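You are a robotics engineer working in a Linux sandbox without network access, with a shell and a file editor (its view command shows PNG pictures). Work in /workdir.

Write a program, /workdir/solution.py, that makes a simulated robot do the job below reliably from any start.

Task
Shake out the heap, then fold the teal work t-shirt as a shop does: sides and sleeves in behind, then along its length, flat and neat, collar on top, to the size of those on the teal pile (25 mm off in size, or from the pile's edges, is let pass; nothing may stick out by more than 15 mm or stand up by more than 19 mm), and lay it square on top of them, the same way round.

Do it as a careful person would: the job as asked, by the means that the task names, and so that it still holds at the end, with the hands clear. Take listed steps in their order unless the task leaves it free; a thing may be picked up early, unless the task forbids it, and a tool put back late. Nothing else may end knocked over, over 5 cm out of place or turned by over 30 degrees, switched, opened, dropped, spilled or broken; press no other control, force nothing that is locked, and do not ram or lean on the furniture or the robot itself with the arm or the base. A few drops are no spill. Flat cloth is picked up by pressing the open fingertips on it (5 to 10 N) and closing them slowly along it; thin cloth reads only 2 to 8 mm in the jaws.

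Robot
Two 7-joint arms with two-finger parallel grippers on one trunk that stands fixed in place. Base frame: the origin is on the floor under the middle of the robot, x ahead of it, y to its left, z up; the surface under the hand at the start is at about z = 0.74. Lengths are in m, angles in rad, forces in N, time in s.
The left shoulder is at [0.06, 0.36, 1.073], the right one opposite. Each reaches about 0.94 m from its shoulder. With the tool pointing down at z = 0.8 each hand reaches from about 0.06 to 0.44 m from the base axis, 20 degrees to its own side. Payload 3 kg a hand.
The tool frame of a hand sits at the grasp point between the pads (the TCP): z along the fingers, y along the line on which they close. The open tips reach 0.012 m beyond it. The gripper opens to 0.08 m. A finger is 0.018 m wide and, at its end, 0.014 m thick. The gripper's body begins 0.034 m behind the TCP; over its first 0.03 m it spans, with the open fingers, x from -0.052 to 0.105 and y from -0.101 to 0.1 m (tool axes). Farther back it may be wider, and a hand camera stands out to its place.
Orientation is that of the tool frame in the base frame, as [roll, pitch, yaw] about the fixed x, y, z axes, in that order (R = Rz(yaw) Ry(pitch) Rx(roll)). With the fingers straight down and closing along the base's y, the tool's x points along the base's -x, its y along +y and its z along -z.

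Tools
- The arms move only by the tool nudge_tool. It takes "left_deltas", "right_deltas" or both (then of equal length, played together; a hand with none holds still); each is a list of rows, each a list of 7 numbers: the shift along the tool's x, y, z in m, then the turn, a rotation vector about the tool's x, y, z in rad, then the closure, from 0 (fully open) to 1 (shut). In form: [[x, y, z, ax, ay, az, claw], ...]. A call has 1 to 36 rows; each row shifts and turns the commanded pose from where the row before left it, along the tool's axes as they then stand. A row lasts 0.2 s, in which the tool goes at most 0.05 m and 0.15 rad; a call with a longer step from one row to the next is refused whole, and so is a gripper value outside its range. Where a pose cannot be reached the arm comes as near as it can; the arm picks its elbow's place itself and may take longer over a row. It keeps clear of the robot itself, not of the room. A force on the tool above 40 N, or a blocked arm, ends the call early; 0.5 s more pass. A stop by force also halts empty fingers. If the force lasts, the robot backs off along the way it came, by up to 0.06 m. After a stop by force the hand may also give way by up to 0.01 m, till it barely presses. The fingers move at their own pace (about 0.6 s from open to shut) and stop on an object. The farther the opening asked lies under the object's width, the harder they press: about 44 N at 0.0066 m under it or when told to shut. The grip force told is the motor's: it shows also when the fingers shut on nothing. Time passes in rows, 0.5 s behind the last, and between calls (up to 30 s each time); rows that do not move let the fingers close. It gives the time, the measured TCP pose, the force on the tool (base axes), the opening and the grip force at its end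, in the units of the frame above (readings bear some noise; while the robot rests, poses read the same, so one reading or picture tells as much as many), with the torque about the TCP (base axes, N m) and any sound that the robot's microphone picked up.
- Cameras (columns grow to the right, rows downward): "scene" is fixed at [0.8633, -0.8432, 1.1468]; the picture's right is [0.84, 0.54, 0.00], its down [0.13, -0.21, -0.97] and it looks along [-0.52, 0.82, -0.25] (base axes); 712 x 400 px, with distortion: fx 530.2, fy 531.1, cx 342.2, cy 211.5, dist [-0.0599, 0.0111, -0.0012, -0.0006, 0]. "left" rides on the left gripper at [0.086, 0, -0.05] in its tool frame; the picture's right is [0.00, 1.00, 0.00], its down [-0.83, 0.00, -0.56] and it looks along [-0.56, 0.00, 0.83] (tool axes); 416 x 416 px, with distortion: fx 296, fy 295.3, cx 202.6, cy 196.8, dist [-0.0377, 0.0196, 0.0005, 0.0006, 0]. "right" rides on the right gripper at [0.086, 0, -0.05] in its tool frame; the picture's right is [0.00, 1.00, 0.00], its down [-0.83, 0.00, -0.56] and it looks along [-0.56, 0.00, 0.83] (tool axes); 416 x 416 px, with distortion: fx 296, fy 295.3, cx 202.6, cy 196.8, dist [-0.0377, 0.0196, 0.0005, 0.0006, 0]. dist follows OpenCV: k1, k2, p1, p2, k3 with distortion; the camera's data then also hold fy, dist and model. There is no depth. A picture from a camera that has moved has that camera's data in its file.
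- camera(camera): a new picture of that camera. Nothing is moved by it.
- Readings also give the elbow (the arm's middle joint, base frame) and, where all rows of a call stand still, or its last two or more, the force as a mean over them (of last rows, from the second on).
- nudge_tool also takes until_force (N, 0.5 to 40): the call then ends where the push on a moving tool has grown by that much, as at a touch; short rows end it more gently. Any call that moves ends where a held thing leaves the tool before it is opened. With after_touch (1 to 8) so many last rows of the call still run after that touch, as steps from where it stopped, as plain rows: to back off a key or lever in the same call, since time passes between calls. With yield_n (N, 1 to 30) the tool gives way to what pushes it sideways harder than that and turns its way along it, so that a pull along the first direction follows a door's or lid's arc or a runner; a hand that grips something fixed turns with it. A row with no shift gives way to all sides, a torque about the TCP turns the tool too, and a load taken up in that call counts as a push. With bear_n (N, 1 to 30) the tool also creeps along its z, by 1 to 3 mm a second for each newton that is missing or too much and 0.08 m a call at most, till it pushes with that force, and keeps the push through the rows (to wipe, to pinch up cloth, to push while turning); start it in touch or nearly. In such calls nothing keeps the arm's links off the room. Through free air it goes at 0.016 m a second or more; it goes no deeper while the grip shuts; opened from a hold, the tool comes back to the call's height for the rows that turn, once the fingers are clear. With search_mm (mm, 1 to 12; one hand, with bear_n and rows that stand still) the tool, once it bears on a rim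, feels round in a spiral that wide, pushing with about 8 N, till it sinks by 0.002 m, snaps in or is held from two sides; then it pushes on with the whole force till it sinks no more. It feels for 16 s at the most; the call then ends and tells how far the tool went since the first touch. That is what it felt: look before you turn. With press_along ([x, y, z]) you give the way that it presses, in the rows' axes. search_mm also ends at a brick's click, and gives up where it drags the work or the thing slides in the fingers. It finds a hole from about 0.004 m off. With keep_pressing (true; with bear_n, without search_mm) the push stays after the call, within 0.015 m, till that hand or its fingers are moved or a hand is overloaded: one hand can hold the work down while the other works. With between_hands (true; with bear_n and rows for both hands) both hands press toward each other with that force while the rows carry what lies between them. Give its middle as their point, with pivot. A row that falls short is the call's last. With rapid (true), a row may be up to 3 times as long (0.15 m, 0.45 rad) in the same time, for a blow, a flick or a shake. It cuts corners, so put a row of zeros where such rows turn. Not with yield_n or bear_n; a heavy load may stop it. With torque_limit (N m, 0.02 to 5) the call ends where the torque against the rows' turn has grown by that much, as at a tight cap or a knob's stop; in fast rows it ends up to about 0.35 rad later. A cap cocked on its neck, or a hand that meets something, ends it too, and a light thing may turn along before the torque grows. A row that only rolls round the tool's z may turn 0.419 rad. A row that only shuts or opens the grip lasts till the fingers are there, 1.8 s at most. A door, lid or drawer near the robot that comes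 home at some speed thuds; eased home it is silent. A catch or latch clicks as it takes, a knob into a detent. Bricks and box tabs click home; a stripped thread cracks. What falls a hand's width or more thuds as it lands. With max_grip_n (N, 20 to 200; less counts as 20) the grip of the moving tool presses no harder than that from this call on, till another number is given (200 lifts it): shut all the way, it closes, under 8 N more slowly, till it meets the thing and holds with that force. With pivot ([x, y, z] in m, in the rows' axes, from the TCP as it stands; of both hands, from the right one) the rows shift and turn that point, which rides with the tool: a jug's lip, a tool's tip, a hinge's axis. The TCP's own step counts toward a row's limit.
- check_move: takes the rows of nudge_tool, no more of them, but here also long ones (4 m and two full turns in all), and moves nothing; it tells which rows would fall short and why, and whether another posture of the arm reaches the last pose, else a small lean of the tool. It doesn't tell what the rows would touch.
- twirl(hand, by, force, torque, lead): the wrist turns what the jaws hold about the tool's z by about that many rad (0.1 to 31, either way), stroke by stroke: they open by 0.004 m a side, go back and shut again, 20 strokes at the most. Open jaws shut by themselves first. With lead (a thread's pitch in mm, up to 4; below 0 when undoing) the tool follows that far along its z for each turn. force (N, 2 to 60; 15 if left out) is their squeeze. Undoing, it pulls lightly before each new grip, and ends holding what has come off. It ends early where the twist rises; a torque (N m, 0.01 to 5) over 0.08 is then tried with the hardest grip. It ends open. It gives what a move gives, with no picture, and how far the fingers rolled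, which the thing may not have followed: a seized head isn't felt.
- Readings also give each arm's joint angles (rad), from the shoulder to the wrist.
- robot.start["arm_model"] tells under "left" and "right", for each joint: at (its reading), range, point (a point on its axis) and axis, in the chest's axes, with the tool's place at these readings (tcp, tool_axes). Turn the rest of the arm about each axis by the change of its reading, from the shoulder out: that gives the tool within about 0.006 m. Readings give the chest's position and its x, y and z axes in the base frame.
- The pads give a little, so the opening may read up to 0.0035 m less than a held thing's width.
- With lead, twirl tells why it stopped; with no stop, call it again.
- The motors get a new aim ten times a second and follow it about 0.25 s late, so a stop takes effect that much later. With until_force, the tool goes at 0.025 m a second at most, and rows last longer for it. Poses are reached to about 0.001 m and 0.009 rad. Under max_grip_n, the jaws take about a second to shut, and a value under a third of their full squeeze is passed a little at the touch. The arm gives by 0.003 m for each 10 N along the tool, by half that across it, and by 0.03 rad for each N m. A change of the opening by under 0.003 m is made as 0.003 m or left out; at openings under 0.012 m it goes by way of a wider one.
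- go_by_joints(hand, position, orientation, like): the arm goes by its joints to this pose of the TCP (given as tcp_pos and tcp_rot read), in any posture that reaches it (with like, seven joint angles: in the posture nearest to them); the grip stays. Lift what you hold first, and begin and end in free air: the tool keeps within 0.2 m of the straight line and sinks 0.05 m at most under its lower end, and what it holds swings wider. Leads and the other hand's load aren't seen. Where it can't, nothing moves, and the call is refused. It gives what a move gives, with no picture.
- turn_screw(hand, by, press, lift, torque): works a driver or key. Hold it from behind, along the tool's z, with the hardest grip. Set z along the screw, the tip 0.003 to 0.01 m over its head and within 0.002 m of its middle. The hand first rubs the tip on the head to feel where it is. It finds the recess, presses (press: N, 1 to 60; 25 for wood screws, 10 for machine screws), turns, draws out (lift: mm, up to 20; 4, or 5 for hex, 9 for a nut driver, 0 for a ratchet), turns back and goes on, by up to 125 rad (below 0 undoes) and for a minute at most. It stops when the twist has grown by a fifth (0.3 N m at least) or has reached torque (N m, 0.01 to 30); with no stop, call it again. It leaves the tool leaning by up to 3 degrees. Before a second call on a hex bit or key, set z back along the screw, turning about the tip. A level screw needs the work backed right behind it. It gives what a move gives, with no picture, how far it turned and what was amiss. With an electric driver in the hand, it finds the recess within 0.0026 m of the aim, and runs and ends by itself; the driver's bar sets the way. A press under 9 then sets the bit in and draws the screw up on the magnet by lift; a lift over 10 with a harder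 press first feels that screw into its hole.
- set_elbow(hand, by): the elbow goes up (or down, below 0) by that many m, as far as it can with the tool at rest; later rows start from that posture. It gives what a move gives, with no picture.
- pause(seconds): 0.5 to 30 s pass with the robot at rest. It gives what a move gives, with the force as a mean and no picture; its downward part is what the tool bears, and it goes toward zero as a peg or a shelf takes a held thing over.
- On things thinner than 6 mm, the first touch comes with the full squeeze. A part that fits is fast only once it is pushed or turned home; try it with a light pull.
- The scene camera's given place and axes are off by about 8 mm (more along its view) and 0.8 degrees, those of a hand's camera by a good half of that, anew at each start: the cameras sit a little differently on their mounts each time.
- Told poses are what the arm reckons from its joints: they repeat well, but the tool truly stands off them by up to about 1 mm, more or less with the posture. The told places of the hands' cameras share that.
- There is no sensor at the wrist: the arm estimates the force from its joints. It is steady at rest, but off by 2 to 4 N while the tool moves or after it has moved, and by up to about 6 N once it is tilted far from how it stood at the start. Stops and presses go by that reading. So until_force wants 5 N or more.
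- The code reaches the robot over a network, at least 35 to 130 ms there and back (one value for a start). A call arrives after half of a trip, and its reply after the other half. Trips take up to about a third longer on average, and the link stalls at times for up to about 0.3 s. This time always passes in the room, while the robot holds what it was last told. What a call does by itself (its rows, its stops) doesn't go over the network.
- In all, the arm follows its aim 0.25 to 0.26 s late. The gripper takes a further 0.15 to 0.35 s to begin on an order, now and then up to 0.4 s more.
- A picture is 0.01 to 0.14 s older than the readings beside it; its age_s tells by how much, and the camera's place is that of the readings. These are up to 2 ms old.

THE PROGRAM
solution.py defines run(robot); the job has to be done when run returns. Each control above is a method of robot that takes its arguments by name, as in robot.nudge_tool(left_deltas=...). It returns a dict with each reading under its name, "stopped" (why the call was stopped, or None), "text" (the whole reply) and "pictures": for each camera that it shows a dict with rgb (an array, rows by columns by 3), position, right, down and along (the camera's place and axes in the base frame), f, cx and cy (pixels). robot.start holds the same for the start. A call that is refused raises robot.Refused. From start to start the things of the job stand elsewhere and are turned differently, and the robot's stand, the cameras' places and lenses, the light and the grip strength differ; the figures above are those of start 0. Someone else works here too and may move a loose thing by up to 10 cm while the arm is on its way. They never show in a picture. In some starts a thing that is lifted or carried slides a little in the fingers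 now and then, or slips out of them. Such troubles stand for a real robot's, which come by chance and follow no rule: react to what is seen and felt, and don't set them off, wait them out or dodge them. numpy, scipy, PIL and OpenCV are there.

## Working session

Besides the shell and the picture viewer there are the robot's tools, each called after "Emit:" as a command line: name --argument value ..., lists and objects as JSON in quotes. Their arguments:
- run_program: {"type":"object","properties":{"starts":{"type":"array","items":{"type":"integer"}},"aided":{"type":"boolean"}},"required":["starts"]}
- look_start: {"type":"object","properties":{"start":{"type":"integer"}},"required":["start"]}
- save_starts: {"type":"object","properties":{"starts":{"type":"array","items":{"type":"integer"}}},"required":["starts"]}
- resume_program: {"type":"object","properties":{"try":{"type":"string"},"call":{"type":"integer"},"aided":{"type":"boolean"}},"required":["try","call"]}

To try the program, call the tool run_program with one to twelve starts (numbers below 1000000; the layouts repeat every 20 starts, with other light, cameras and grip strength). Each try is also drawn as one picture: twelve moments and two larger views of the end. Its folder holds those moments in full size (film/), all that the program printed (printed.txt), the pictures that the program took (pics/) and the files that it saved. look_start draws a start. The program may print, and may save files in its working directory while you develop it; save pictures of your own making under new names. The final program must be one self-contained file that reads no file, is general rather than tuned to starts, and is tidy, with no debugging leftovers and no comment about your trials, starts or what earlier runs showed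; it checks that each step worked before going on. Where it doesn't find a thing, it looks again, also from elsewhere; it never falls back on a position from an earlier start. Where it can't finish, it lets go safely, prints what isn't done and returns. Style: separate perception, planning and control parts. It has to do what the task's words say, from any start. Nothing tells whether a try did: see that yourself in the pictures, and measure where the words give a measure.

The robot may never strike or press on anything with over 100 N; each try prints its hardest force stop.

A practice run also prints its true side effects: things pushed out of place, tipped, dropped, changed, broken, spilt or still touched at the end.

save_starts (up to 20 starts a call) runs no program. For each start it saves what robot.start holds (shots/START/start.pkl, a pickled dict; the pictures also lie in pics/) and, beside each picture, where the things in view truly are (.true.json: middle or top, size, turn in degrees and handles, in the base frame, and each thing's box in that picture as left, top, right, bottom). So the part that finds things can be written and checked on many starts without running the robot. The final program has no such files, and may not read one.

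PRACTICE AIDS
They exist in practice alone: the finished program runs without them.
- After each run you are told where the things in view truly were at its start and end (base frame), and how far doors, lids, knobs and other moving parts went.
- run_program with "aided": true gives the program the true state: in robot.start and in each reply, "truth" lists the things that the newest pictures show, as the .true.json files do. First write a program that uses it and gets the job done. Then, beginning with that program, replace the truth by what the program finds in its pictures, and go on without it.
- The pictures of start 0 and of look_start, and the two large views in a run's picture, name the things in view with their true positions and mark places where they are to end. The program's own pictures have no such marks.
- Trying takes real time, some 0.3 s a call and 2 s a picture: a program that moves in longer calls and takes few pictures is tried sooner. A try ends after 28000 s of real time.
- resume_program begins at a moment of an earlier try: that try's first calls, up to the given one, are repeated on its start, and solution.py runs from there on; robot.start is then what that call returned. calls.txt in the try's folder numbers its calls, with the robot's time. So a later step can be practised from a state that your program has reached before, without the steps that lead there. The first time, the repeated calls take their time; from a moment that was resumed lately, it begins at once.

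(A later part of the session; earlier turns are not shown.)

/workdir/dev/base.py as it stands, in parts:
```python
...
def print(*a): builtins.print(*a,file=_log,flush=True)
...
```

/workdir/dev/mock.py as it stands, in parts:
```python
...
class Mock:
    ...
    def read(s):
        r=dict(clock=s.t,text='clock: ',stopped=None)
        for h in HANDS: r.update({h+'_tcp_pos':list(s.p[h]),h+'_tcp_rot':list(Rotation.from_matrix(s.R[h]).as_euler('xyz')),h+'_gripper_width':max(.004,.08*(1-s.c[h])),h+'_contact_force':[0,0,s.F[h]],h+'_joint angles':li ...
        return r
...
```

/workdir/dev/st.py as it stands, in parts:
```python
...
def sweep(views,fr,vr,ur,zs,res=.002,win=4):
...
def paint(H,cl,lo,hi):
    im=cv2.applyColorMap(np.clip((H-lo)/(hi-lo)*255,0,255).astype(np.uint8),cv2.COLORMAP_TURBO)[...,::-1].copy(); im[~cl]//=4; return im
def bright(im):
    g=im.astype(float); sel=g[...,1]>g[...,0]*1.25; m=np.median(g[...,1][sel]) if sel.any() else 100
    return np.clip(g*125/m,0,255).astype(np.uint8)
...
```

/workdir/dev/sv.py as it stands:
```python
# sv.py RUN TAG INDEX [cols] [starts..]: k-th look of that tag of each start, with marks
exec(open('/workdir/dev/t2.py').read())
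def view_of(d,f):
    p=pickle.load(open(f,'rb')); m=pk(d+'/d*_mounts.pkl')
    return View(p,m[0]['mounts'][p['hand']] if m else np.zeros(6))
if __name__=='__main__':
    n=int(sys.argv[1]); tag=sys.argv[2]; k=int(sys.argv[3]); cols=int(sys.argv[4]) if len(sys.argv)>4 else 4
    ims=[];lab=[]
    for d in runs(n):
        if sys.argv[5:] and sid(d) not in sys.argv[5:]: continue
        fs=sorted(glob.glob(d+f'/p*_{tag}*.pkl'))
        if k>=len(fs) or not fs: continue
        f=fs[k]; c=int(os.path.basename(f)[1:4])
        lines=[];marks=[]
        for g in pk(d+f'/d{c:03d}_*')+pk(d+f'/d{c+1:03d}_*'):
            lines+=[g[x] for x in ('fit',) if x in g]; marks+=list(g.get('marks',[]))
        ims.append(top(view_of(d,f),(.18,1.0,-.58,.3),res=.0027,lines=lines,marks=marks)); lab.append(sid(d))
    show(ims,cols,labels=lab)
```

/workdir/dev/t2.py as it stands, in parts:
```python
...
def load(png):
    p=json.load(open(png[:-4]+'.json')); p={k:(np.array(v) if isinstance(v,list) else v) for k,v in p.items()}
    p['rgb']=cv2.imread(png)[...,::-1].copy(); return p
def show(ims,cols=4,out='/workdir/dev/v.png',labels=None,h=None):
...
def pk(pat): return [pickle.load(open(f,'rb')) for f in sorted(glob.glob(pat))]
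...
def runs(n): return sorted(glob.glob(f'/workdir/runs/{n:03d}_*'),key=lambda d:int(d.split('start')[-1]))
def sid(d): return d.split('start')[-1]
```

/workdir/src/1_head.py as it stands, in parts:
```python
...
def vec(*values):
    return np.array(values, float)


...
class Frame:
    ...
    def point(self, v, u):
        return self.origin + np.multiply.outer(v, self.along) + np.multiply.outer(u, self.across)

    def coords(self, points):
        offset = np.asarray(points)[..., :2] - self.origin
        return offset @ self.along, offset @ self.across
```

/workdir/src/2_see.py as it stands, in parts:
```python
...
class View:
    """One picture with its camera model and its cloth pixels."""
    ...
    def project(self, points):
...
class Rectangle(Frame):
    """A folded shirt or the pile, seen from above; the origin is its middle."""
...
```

Emit:
run_program --starts '[41,42,45,46,47,49,50,51,53,55,58,59]' --aided true

```text
start 41: the program ran to its end; ended at 305 s after 137 calls; force stops 0; side effects: none; picture: runs/031_start41/film.png
truly, at the start (base frame, m): teal work t-shirt middle [0.531, -0.265, 0.781], its own corners (two of the hem, then the upper outer ends) [[0.626, -0.253, 0.749], [0.523, -0.287, 0.741], [0.617, -0.158, 0.748], [0.606, -0.33, 0.741]], the middle of its top edge [0.425, -0.231, 0.744], 12% lying open; folded teal t-shirt middle [0.529, -0.747, 0.778], turned -85.0 degrees; folded teal t-shirt middle [0.534, -0.75, 0.758], turned -88.0 degrees; laundry board middle [0.53, -0.752, 0.744], turned -86.0 degrees
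truly, at the end (base frame, m): teal work t-shirt middle [0.532, -0.737, 0.801], its own corners (two of the hem, then the upper outer ends) [[0.643, -0.636, 0.796], [0.692, -0.844, 0.797], [0.68, -0.817, 0.796], [0.6, -0.662, 0.808]], the middle of its top edge [0.705, -0.687, 0.79], 30% lying open; folded teal t-shirt middle [0.538, -0.732, 0.778], turned -84.0 degrees

start 42: the program ran to its end; ended at 329 s after 138 calls; force stops 0; side effects: none; picture: runs/031_start42/film.png
truly, at the start (base frame, m): teal work t-shirt middle [0.519, -0.235, 0.781], its own corners (two of the hem, then the upper outer ends) [[0.424, -0.248, 0.749], [0.527, -0.213, 0.741], [0.433, -0.342, 0.748], [0.444, -0.171, 0.741]], the middle of its top edge [0.625, -0.269, 0.744], 12% lying open
truly, at the end (base frame, m): teal work t-shirt middle [0.507, -0.736, 0.8], its own corners (two of the hem, then the upper outer ends) [[0.651, -0.632, 0.805], [0.621, -0.858, 0.798], [0.609, -0.806, 0.794], [0.574, -0.648, 0.811]], the middle of its top edge [0.684, -0.738, 0.79], 31% lying open; folded teal t-shirt middle [0.518, -0.731, 0.778], turned -94.0 degrees; folded teal t-shirt middle [0.523, -0.744, 0.758], turned -96.0 degrees

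start 45: the program ran to its end; ended at 319 s after 146 calls; force stops 0; side effects: none; picture: runs/031_start45/film.png
truly, at the start (base frame, m): teal work t-shirt middle [0.531, -0.265, 0.781], its own corners (two of the hem, then the upper outer ends) [[0.626, -0.252, 0.749], [0.523, -0.287, 0.741], [0.617, -0.158, 0.748], [0.606, -0.329, 0.741]], the middle of its top edge [0.425, -0.231, 0.744], 12% lying open; folded teal t-shirt middle [0.504, -0.653, 0.778], turned -76.0 degrees; folded teal t-shirt middle [0.508, -0.656, 0.758], turned -79.0 degrees; laundry board middle [0.505, -0.659, 0.744], turned -78.0 degrees
truly, at the end (base frame, m): teal work t-shirt middle [0.51, -0.65, 0.8], its own corners (two of the hem, then the upper outer ends) [[0.369, -0.638, 0.794], [0.57, -0.658, 0.798], [0.654, -0.668, 0.791], [0.654, -0.531, 0.791]], the middle of its top edge [0.708, -0.645, 0.773], 33% lying open; folded teal t-shirt middle [0.503, -0.645, 0.778], turned -75.0 degrees

start 46: the program ran to its end; ended at 329 s after 141 calls; force stops 0; side effects: none; picture: runs/031_start46/film.png
truly, at the start (base frame, m): teal work t-shirt middle [0.531, -0.265, 0.781], its own corners (two of the hem, then the upper outer ends) [[0.626, -0.253, 0.749], [0.523, -0.287, 0.741], [0.617, -0.158, 0.748], [0.606, -0.33, 0.741]], the middle of its top edge [0.425, -0.231, 0.744], 12% lying open; folded teal t-shirt middle [0.507, -0.707, 0.778], turned -80.0 degrees
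truly, at the end (base frame, m): teal work t-shirt middle [0.494, -0.695, 0.8], its own corners (two of the hem, then the upper outer ends) [[0.601, -0.556, 0.798], [0.646, -0.773, 0.798], [0.622, -0.773, 0.803], [0.584, -0.606, 0.794]], the middle of its top edge [0.671, -0.662, 0.79], 31% lying open; folded teal t-shirt middle [0.503, -0.696, 0.778], turned -80.0 degrees

start 47: the program ran to its end; ended at 313 s after 138 calls; force stops 0; side effects: none; picture: runs/031_start47/film.png
truly, at the start (base frame, m): teal work t-shirt middle [0.531, -0.265, 0.781], its own corners (two of the hem, then the upper outer ends) [[0.626, -0.252, 0.749], [0.523, -0.287, 0.741], [0.617, -0.158, 0.748], [0.606, -0.329, 0.741]], the middle of its top edge [0.425, -0.231, 0.744], 12% lying open; folded teal t-shirt middle [0.475, -0.669, 0.778], turned -88.0 degrees; folded teal t-shirt middle [0.481, -0.676, 0.758], turned -91.0 degrees; laundry board middle [0.475, -0.675, 0.744], turned -90.0 degrees
truly, at the end (base frame, m): teal work t-shirt middle [0.472, -0.653, 0.799], its own corners (two of the hem, then the upper outer ends) [[0.614, -0.525, 0.797], [0.601, -0.779, 0.797], [0.576, -0.773, 0.799], [0.591, -0.626, 0.796]], the middle of its top edge [0.645, -0.647, 0.79], 31% lying open; folded teal t-shirt middle [0.478, -0.657, 0.778], turned -88.0 degrees

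start 49: the program ran to its end; ended at 324 s after 137 calls; force stops 0; side effects: none; picture: runs/031_start49/film.png
truly, at the start (base frame, m): teal work t-shirt middle [0.531, -0.265, 0.781], its own corners (two of the hem, then the upper outer ends) [[0.626, -0.252, 0.749], [0.523, -0.287, 0.741], [0.617, -0.158, 0.748], [0.606, -0.329, 0.741]], the middle of its top edge [0.425, -0.231, 0.744], 12% lying open; folded teal t-shirt middle [0.506, -0.747, 0.778], turned -85.0 degrees; folded teal t-shirt middle [0.511, -0.749, 0.758], turned -87.0 degrees; laundry board middle [0.506, -0.753, 0.744], turned -86.0 degrees
truly, at the end (base frame, m): teal work t-shirt middle [0.507, -0.735, 0.798], its own corners (two of the hem, then the upper outer ends) [[0.629, -0.564, 0.769], [0.631, -0.83, 0.796], [0.616, -0.837, 0.806], [0.628, -0.641, 0.799]], the middle of its top edge [0.678, -0.732, 0.79], 32% lying open; folded teal t-shirt middle [0.507, -0.735, 0.778], turned -84.0 degrees

start 50: the program ran to its end; ended at 320 s after 138 calls; force stops 0; side effects: none; picture: runs/031_start50/film.png
truly, at the start (base frame, m): teal work t-shirt middle [0.531, -0.265, 0.781], its own corners (two of the hem, then the upper outer ends) [[0.626, -0.253, 0.749], [0.523, -0.287, 0.741], [0.617, -0.158, 0.748], [0.606, -0.33, 0.741]], the middle of its top edge [0.425, -0.231, 0.744], 12% lying open; folded teal t-shirt middle [0.477, -0.681, 0.778], turned -89.0 degrees; folded teal t-shirt middle [0.483, -0.688, 0.758], turned -91.0 degrees
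truly, at the end (base frame, m): teal work t-shirt middle [0.469, -0.677, 0.801], its own corners (two of the hem, then the upper outer ends) [[0.605, -0.607, 0.805], [0.594, -0.787, 0.801], [0.576, -0.747, 0.8], [0.567, -0.637, 0.801]], the middle of its top edge [0.642, -0.664, 0.79], 29% lying open; folded teal t-shirt middle [0.484, -0.668, 0.778], turned -88.0 degrees

start 51: the program ran to its end; ended at 328 s after 138 calls; force stops 0; side effects: none; picture: runs/031_start51/film.png
truly, at the start (base frame, m): teal work t-shirt middle [0.519, -0.235, 0.781], its own corners (two of the hem, then the upper outer ends) [[0.424, -0.248, 0.749], [0.527, -0.213, 0.741], [0.433, -0.342, 0.748], [0.444, -0.171, 0.741]], the middle of its top edge [0.625, -0.269, 0.744], 12% lying open; folded teal t-shirt middle [0.489, -0.74, 0.778], turned -83.0 degrees; folded teal t-shirt middle [0.494, -0.74, 0.758], turned -86.0 degrees; laundry board middle [0.49, -0.745, 0.744], turned -84.0 degrees
truly, at the end (base frame, m): teal work t-shirt middle [0.477, -0.724, 0.802], its own corners (two of the hem, then the upper outer ends) [[0.61, -0.639, 0.793], [0.613, -0.797, 0.796], [0.596, -0.806, 0.802], [0.574, -0.682, 0.798]], the middle of its top edge [0.649, -0.694, 0.79], 28% lying open; folded teal t-shirt middle [0.482, -0.729, 0.778], turned -82.0 degrees

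start 53: the program ran to its end; ended at 326 s after 145 calls; force stops 0; side effects: none; picture: runs/031_start53/film.png
truly, at the start (base frame, m): teal work t-shirt middle [0.531, -0.265, 0.781], its own corners (two of the hem, then the upper outer ends) [[0.626, -0.252, 0.749], [0.523, -0.287, 0.741], [0.617, -0.158, 0.748], [0.606, -0.329, 0.741]], the middle of its top edge [0.425, -0.231, 0.744], 12% lying open; folded teal t-shirt middle [0.528, -0.678, 0.778], turned -92.0 degrees; folded teal t-shirt middle [0.533, -0.689, 0.758], turned -94.0 degrees; laundry board middle [0.528, -0.684, 0.744], turned -93.0 degrees
truly, at the end (base frame, m): teal work t-shirt middle [0.521, -0.673, 0.801], its own corners (two of the hem, then the upper outer ends) [[0.683, -0.552, 0.8], [0.635, -0.77, 0.793], [0.613, -0.803, 0.802], [0.623, -0.663, 0.793]], the middle of its top edge [0.7, -0.683, 0.79], 29% lying open; folded teal t-shirt middle [0.529, -0.665, 0.778], turned -93.0 degrees

start 55: the program ran to its end; ended at 329 s after 143 calls; force stops 0; side effects: none; picture: runs/031_start55/film.png
truly, at the start (base frame, m): teal work t-shirt middle [0.519, -0.235, 0.781], its own corners (two of the hem, then the upper outer ends) [[0.424, -0.248, 0.749], [0.527, -0.213, 0.741], [0.433, -0.342, 0.748], [0.444, -0.171, 0.741]], the middle of its top edge [0.625, -0.269, 0.744], 12% lying open; folded teal t-shirt middle [0.474, -0.72, 0.778], turned -89.0 degrees; folded teal t-shirt middle [0.48, -0.728, 0.758], turned -92.0 degrees; laundry board middle [0.474, -0.725, 0.744], turned -91.0 degrees
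truly, at the end (base frame, m): teal work t-shirt middle [0.51, -0.776, 0.791], its own corners (two of the hem, then the upper outer ends) [[0.372, -0.702, 0.79], [0.404, -0.66, 0.824], [0.578, -0.863, 0.763], [0.687, -0.673, 0.741]], the middle of its top edge [0.649, -0.887, 0.756], 32% lying open; folded teal t-shirt middle [0.472, -0.709, 0.778], turned -89.0 degrees

start 58: the program ran to its end; ended at 337 s after 142 calls; force stops 0; side effects: none; picture: runs/031_start58/film.png
truly, at the start (base frame, m): teal work t-shirt middle [0.531, -0.265, 0.781], its own corners (two of the hem, then the upper outer ends) [[0.626, -0.253, 0.749], [0.523, -0.287, 0.741], [0.617, -0.158, 0.748], [0.606, -0.33, 0.741]], the middle of its top edge [0.425, -0.231, 0.744], 12% lying open; folded teal t-shirt middle [0.469, -0.703, 0.778], turned -87.0 degrees; folded teal t-shirt middle [0.474, -0.709, 0.758], turned -90.0 degrees; laundry board middle [0.47, -0.709, 0.744], turned -89.0 degrees
truly, at the end (base frame, m): teal work t-shirt middle [0.448, -0.691, 0.801], its own corners (two of the hem, then the upper outer ends) [[0.595, -0.614, 0.794], [0.576, -0.81, 0.796], [0.553, -0.74, 0.795], [0.558, -0.674, 0.796]], the middle of its top edge [0.617, -0.665, 0.79], 29% lying open; folded teal t-shirt middle [0.463, -0.691, 0.778], turned -88.0 degrees

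start 59: the program ran to its end; ended at 320 s after 139 calls; force stops 1, the hardest at 40 N; side effects: none; picture: runs/031_start59/film.png
truly, at the start (base frame, m): teal work t-shirt middle [0.531, -0.265, 0.781], its own corners (two of the hem, then the upper outer ends) [[0.626, -0.252, 0.749], [0.523, -0.287, 0.741], [0.617, -0.158, 0.748], [0.606, -0.329, 0.741]], the middle of its top edge [0.425, -0.231, 0.744], 12% lying open
truly, at the end (base frame, m): teal work t-shirt middle [0.481, -0.699, 0.801], its own corners (two of the hem, then the upper outer ends) [[0.627, -0.625, 0.795], [0.606, -0.782, 0.795], [0.576, -0.759, 0.807], [0.595, -0.666, 0.802]], the middle of its top edge [0.656, -0.73, 0.79], 28% lying open; folded teal t-shirt middle [0.493, -0.696, 0.778], turned -95.0 degrees
```

```bash
cd /workdir; for d in runs/031_*; do echo "$d $(grep -h variant $d/log.txt | cut -c1-120) $(grep -h 'pile size' $d/log.txt) $(grep -hc TROUBLE $d/log.txt)"; done
cat > dev/r1.py <<'E'
# r1.py RUN [starts]: final result, colour and height, in the pile's frame
exec(open('/workdir/dev/st.py').read().split("if __name__=='__main__':\n    n=int(sys.argv[1]); ims=[];lab=[]")[0])
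n=int(sys.argv[1]); ims=[];lab=[]
for d in runs(n):
    if sys.argv[2:] and sid(d) not in sys.argv[2:]: continue
    R=sorted(glob.glob(d+'/p*_dev_stereo_right.pkl'))[-3:]
    if not R: continue
    p=Rectangle(*pk(d+'/d*_laid.pkl')[-1]['pile']); H,rgb,cl=sweep([view_of(d,f) for f in R],p,(-.23,.23),(-.19,.19),np.arange(.765,.845,.001))
    inner=np.zeros_like(cl); inner[32:-32,32:-32]=1
    var=[l for l in open(d+'/log.txt') if 'variant' in l]; var=re.findall(r'(sleeve|taper|dump): ([\d.]+)',var[0]) if var else []
    t=[q for q in pickle.load(open(R[-1],'rb'))['truth'] or [] if 'work' in q['name']]
    oc=np.array(p.coords(np.array(t[0]['own_corners']))).T if t else None
    print(sid(d),[v for k,v in var],'pct',(np.percentile(H[inner&cl],[10,50,90,99.5])-.788)*1000,*([] if not t else ['top',round(t[0]['top_z']*1000-788),np.round(oc*1000).astype(int).tolist()]))
    for im in (bright(rgb),paint(H,cl,.788,.838)):
        im=cv2.resize(im,None,fx=1.4,fy=1.4); px=lambda v,u:(int((u+.19)*700),int((v+.23)*700)); cv2.rectangle(im,px(-p.length/2,-p.width/2),px(p.length/2,p.width/2),(255,255,255),1); ims.append(im); lab.append(sid(d))
        for k,c in enumerate(oc if t else []): cv2.circle(im,px(*c),3,(255,0,255) if k<2 else (255,255,0),-1)
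show(ims,6,labels=lab)
E
python3 dev/r1.py 31
```

```text
runs/031_start41   * variant {inset: 0.016, hem: 0.610, sleeve: 0.040, taper: 0.028, dump: 0.030}   * pile size [ 0.524 -0.749] 5.042 0.351 0.282 0
runs/031_start42   * variant {inset: 0.016, hem: 0.610, sleeve: 0.055, taper: 0.012, dump: 0.150}   * pile size [ 0.507 -0.747] -4.574 0.351 0.280 0
runs/031_start45   * variant {inset: 0.016, hem: 0.610, sleeve: 0.040, taper: 0.028, dump: 0.030}   * pile size [ 0.5   -0.656] 13.173 0.353 0.283 0
runs/031_start46   * variant {inset: 0.016, hem: 0.610, sleeve: 0.055, taper: 0.028, dump: 0.030}   * pile size [ 0.501 -0.712] 10.125 0.355 0.284 0
runs/031_start47   * variant {inset: 0.016, hem: 0.610, sleeve: 0.055, taper: 0.028, dump: 0.030}   * pile size [ 0.472 -0.669] 0.000 0.352 0.282 0
runs/031_start49   * variant {inset: 0.016, hem: 0.610, sleeve: 0.040, taper: 0.028, dump: 0.090}   * pile size [ 0.502 -0.75 ] 4.764 0.352 0.283 0
runs/031_start50   * variant {inset: 0.016, hem: 0.610, sleeve: 0.040, taper: 0.012, dump: 0.150}   * pile size [ 0.472 -0.681] 0.000 0.352 0.282 0
runs/031_start51   * variant {inset: 0.016, hem: 0.610, sleeve: 0.040, taper: 0.028, dump: 0.150}   * pile size [ 0.484 -0.743] 7.125 0.353 0.282 0
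runs/031_start53   * variant {inset: 0.016, hem: 0.610, sleeve: 0.040, taper: 0.028, dump: 0.150}   * pile size [ 0.522 -0.681] -1.975 0.353 0.283 0
runs/031_start55   * variant {inset: 0.016, hem: 0.610, sleeve: 0.040, taper: 0.028, dump: 0.030}   * pile size [ 0.471 -0.723] 0.843 0.353 0.283 0
runs/031_start58   * variant {inset: 0.016, hem: 0.610, sleeve: 0.055, taper: 0.028, dump: 0.030}   * pile size [ 0.466 -0.706] 1.591 0.353 0.282 0
runs/031_start59   * variant {inset: 0.016, hem: 0.610, sleeve: 0.040, taper: 0.028, dump: 0.150}   * pile size [ 0.487 -0.715] -4.145 0.352 0.282 0
41 ['0.040', '0.028', '0.030'] pct [11. 23. 30. 33.] top 39 [[121, 85], [144, -128], [135, -98], [76, 65]]
42 ['0.055', '0.012', '0.150'] pct [ 9. 21. 31. 38.] top 42 [[132, 110], [115, -116], [101, -65], [55, 90]]
45 ['0.040', '0.028', '0.030'] pct [ 9. 25. 43. 51.] top 53 [[-124, 42], [66, -27], [144, -57], [177, 77]]
46 ['0.055', '0.028', '0.030'] pct [ 6. 17. 26. 31.] top 39 [[122, 125], [136, -97], [112, -93], [98, 78]]
47 ['0.055', '0.028', '0.030'] pct [12. 21. 28. 35.] top 41 [[141, 132], [127, -123], [102, -116], [118, 31]]
49 ['0.040', '0.028', '0.090'] pct [ 9. 21. 28. 36.] top 40 [[140, 167], [118, -104], [103, -109], [133, 84]]
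50 ['0.040', '0.012', '0.150'] pct [14. 23. 30. 36.] top 37 [[131, 62], [112, -117], [96, -77], [92, 33]]
51 ['0.040', '0.028', '0.150'] pct [17. 25. 30. 35.] top 39 [[133, 78], [122, -79], [105, -87], [94, 38]]
53 ['0.040', '0.028', '0.150'] pct [10. 21. 29. 34.] top 47 [[153, 125], [116, -95], [97, -129], [99, 12]]
55 ['0.040', '0.028', '0.030'] pct [-3. 25. 49. 56.] top 78 [[-98, 8], [-66, 51], [112, -153], [223, 32]]
58 ['0.055', '0.028', '0.030'] pct [16. 26. 32. 46.] top 50 [[137, 78], [119, -118], [95, -47], [100, 18]]
59 ['0.040', '0.028', '0.150'] pct [14. 23. 30. 35.] top 39 [[127, 86], [124, -71], [91, -53], [99, 43]]
```

View /workdir/dev/v.png

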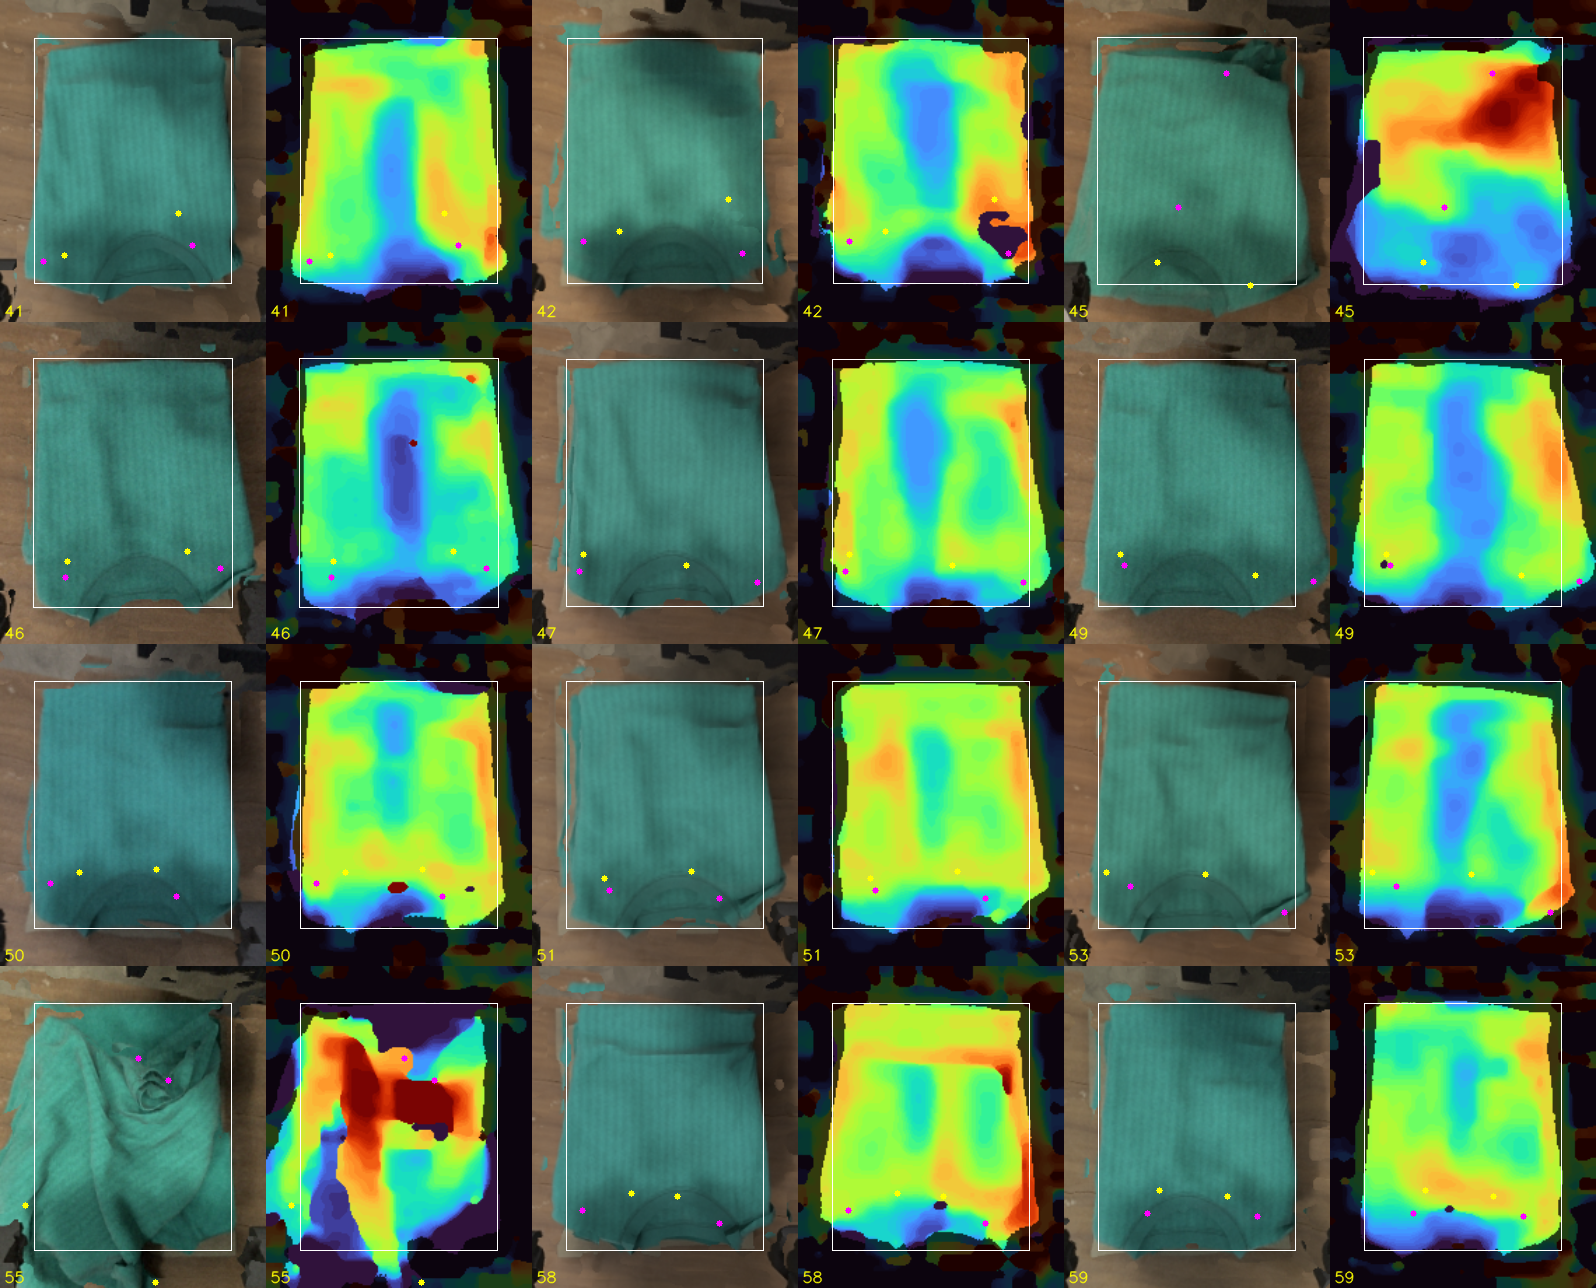

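```bash
cd /workdir; cat > dev/r2.py <<'E'
# r2.py RUN [starts]: table stages (flat, strip, packet)
exec(open('/workdir/dev/st.py').read().split("if __name__=='__main__':\n    n=int(sys.argv[1]); ims=[];lab=[]")[0])
n=int(sys.argv[1]); ims=[];lab=[]
for d in runs(n):
    if sys.argv[2:] and sid(d) not in sys.argv[2:]: continue
    g=sorted(glob.glob(d+'/d*_grips.pkl'))
    if not g: continue
    c=int(os.path.basename(g[-2 if len(g)>1 else 0])[1:4]); M=[pickle.load(open(f,'rb'))['marks'] for f in g[-2:]]
    L=[f for f in sorted(glob.glob(d+'/p*_survey_left.pkl')) if int(os.path.basename(f)[1:4])>=c-1]
    row=[bright(top(view_of(d,f),box,res=.0024,grid=False,marks=m)) for f,box,m in zip(L[:1]+L[2:4],[(.2,.95,-.48,.22),(.2,.95,-.35,.1),(.2,.95,-.35,.06)],[M[0][:2]+M[-1][:1],[],[]])]
    ims.append(np.hstack(row)); lab.append(sid(d))
show(ims,3,labels=lab)
E
python3 dev/r2.py 31; for s in 41 42 45 46 47 49 50 51 53 55 58 59; do echo "== $s $(grep -h variant runs/031_start$s/log.txt | cut -c36-120)"; grep -E "^\s+\* (edges)" runs/031_start$s/log.txt | tail -2 | head -1| cut -c1-170;grep -E "^\s+\* packet" runs/031_start$s/log.txt; done
```

```text
== 41 10, sleeve: 0.040, taper: 0.028, dump: 0.030}
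  * edges [[128, 127, 125, 125, 125, 126, 123, 120, 119, 119, 116, 110], [127, 128, 127, 126, 126, 125, 123, 121, 119, 116, 118, 114]]
  * packet -0.316 {left: 0.127, right: -0.125} 0.364
== 42 10, sleeve: 0.055, taper: 0.012, dump: 0.150}
  * edges [[136, 137, 135, 135, 137, 137, 137, 136, 134, 131, 124, 118], [128, 128, 129, 130, 136, 137, 139, 136, 132, 129, 127, 126]]
  * packet -0.316 {left: 0.141, right: -0.131} 0.364
== 45 10, sleeve: 0.040, taper: 0.028, dump: 0.030}
  * edges [[132, 130, 126, 126, 127, 126, 126, 123, 121, 116, 111, 109], [128, 130, 129, 128, 129, 128, 125, 123, 119, 114, 114, 109]]
  * packet -0.302 {left: 0.129, right: -0.127} 0.378
== 46 10, sleeve: 0.055, taper: 0.028, dump: 0.030}
  * edges [[142, 140, 137, 136, 136, 135, 133, 131, 130, 129, 126, 122], [132, 133, 134, 134, 135, 134, 134, 132, 131, 128, 127, 125]]
  * packet -0.308 {left: 0.133, right: -0.134} 0.372
== 47 10, sleeve: 0.055, taper: 0.028, dump: 0.030}
  * edges [[129, 126, 125, 126, 128, 127, 125, 122, 118, 113, 109, 108], [132, 133, 134, 133, 131, 128, 124, 120, 117, 114, 112, 109]]
  * packet -0.318 {left: 0.126, right: -0.137} 0.362
== 49 10, sleeve: 0.040, taper: 0.028, dump: 0.090}
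  * edges [[133, 133, 132, 131, 131, 130, 127, 126, 122, 117, 116, 115], [128, 128, 129, 129, 129, 129, 128, 126, 122, 118, 116, 112]]
  * packet -0.315 {left: 0.131, right: -0.132} 0.365
== 50 10, sleeve: 0.040, taper: 0.012, dump: 0.150}
  * edges [[132, 131, 130, 131, 130, 130, 130, 130, 131, 128, 127, 125], [123, 125, 126, 127, 130, 131, 130, 130, 129, 129, 127, 129]]
  * packet -0.316 {left: 0.132, right: -0.130} 0.364
== 51 10, sleeve: 0.040, taper: 0.028, dump: 0.150}
  * edges [[130, 128, 124, 124, 123, 122, 121, 121, 120, 114, 109, 108], [128, 130, 128, 128, 127, 125, 121, 118, 116, 114, 113, 103]]
  * packet -0.314 {left: 0.123, right: -0.130} 0.366
== 53 10, sleeve: 0.040, taper: 0.028, dump: 0.150}
  * edges [[126, 126, 126, 126, 128, 127, 126, 123, 120, 114, 112, 106], [144, 140, 131, 125, 126, 126, 126, 123, 119, 114, 113, 107]]
  * packet -0.314 {left: 0.129, right: -0.127} 0.366
== 55 10, sleeve: 0.040, taper: 0.028, dump: 0.030}
  * edges [[133, 132, 130, 130, 131, 130, 129, 126, 125, 120, 116, 114], [131, 133, 133, 132, 132, 129, 128, 126, 124, 119, 118, 113]]
  * packet -0.309 {left: 0.127, right: -0.133} 0.371
== 58 10, sleeve: 0.055, taper: 0.028, dump: 0.030}
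  * edges [[127, 128, 126, 125, 126, 126, 126, 124, 121, 116, 111, 108], [146, 142, 138, 134, 131, 129, 125, 121, 118, 116, 114, 111]]
  * packet -0.317 {left: 0.128, right: -0.129} 0.363
== 59 10, sleeve: 0.040, taper: 0.028, dump: 0.150}
  * edges [[127, 126, 123, 122, 124, 122, 122, 120, 119, 116, 112, 112], [125, 126, 126, 124, 124, 124, 122, 119, 118, 115, 115, 110]]
  * packet -0.317 {left: 0.125, right: -0.124} 0.363
```

View /workdir/dev/v.png

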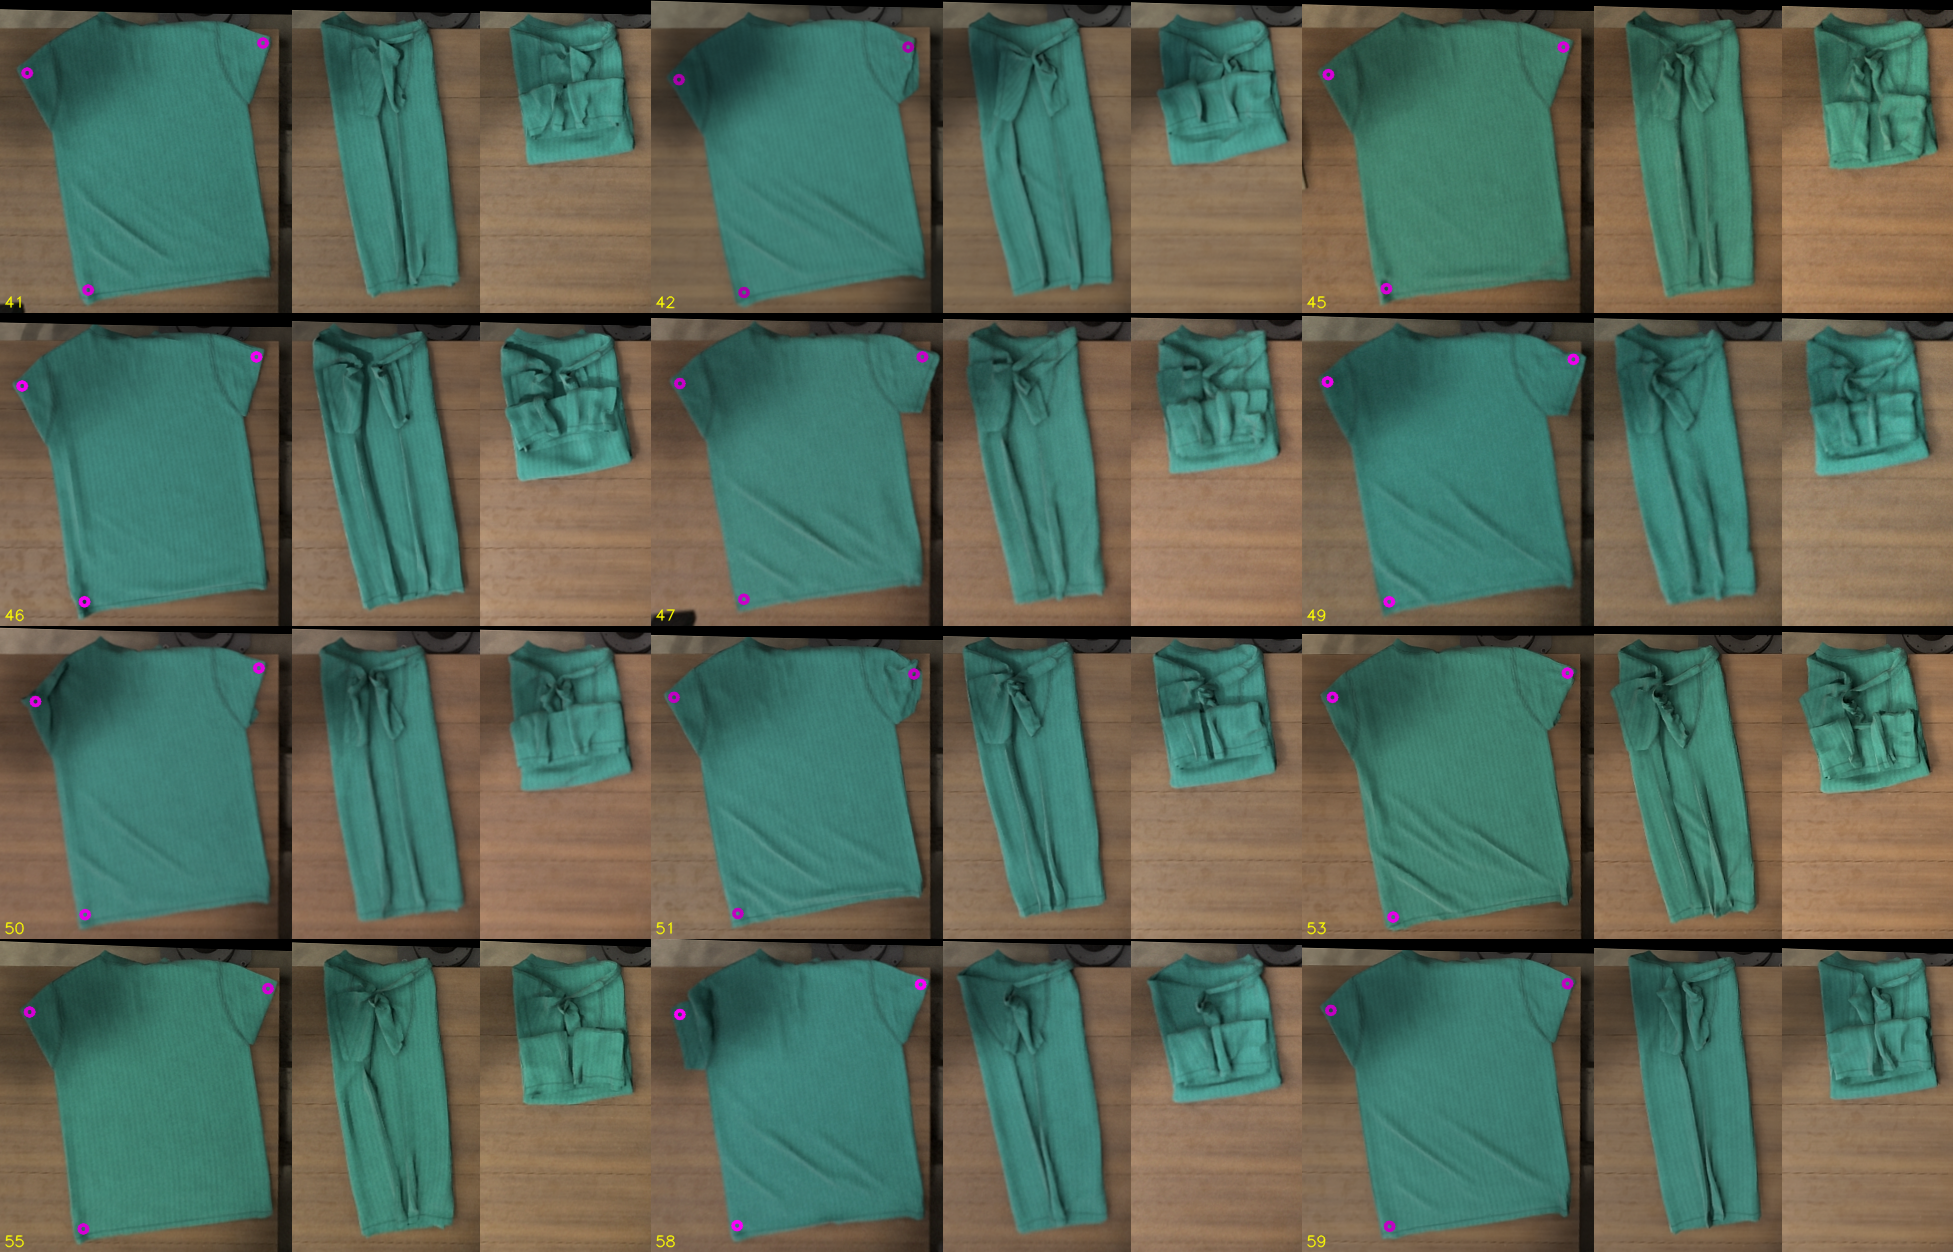

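```bash
cd /workdir; cat > dev/r3.py <<'E'
exec(open('/workdir/dev/sv.py').read().split("if __name__")[0])
n=int(sys.argv[1]); ims=[];lab=[]
for d in runs(n):
    if sys.argv[2:] and sid(d) not in sys.argv[2:]: continue
    S=sorted(glob.glob(d+'/p*_scene.pkl'))
    if not S: continue
    p=Rectangle(*pk(d+'/d*_laid.pkl')[-1]['pile']); row=[]
    for k,f in enumerate(S[-4:]):
        P=pickle.load(open(f,'rb')); v=View(P); c=v.project(vec(*p.point(.15 if k<3 else 0,0),.9 if k<2 else .8))
        t=[q for q in P['truth'] or [] if 'work' in q['name']]
        if t: oc=np.array(t[0]['own_corners']+[t[0]['neck']]); row.append(np.round(np.c_[np.array(p.coords(oc)).T,oc[:,2]-.788]*1000).astype(int).tolist())
        x=int(np.clip(c[0]-230,0,712-460)); ims.append(P['rgb'][:,x:x+460]); lab.append(sid(d))
    print(sid(d),*row,sep='\n   ')
show(ims,4,labels=lab)
E
python3 dev/r3.py 31 42 50 51 49; for s in 41 42 50 51 59; do grep -o "top_z': [0-9.]*" runs/031_start$s/log.txt | cut -c9- | uniq | tr '\n' ' '; echo; done
```

```text
42
   [[256, 93, 73], [264, -116, 99], [261, -64, 138], [271, 87, 176], [291, 2, 68]]
   [[232, 100, -47], [225, -115, -46], [217, -62, -45], [234, 87, -21], [290, -6, -46]]
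   [[233, 100, -47], [225, -116, -46], [217, -62, -44], [227, 87, -11], [290, -5, -46]]
   [[132, 110, 16], [115, -116, 10], [101, -65, 6], [55, 90, 23], [172, 8, 2]]
49
   [[263, 149, 76], [257, -83, 102], [268, -97, 141], [274, 72, 117], [291, -10, 73]]
   [[248, 147, -47], [220, -88, -43], [215, -103, -35], [242, 83, -47], [288, -11, -47]]
   [[244, 148, -46], [219, -89, -43], [217, -102, -33], [238, 84, -46], [300, -10, -46]]
   [[140, 167, -1], [118, -104, 9], [103, -109, 18], [133, 84, 11], [174, -12, 2]]
50
   [[251, 45, 99], [259, -105, 104], [273, -56, 151], [264, 34, 148], [301, 0, 68]]
   [[230, 50, -47], [236, -99, -47], [227, -61, -47], [238, 37, -32], [305, 1, -42]]
   [[230, 50, -47], [237, -101, -47], [229, -61, -44], [237, 35, -31], [304, 1, -45]]
   [[131, 62, 17], [112, -117, 13], [96, -77, 12], [92, 33, 13], [165, 4, 2]]
51
   [[267, 53, 102], [266, -62, 102], [271, -83, 146], [263, 22, 163], [309, 6, 79]]
   [[253, 58, -47], [241, -66, -46], [249, -83, -39], [216, 27, -34], [318, 5, -46]]
   [[254, 59, -45], [241, -66, -46], [248, -83, -39], [212, 29, -38], [317, 6, -46]]
   [[133, 78, 5], [122, -79, 8], [105, -87, 14], [94, 38, 10], [166, 20, 2]]
0.871  0.871 1.617 1.261 0.84 0.793 0.767 0.786 0.791 0.795 1.207 1.081 0.871 0.827  0.827  0.827 
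0.871  0.871 1.613 1.291 0.847 0.795 0.782 0.797 0.8 1.204 0.957 0.869 0.83  0.83  0.83 
0.871  0.871 1.616 1.291 0.851 0.79 0.778 0.798 1.207 0.961 0.871 0.825  0.825  0.825 
0.871  0.871 1.615 1.289 0.843 0.796 0.775 0.783 0.793 0.792 1.211 0.962 0.871 0.827  0.827  0.827 
0.871  0.871 1.615 1.271 0.843 0.792 0.765 0.782 0.789 0.796 1.209 0.965 0.877 0.827  0.827  0.827 
```

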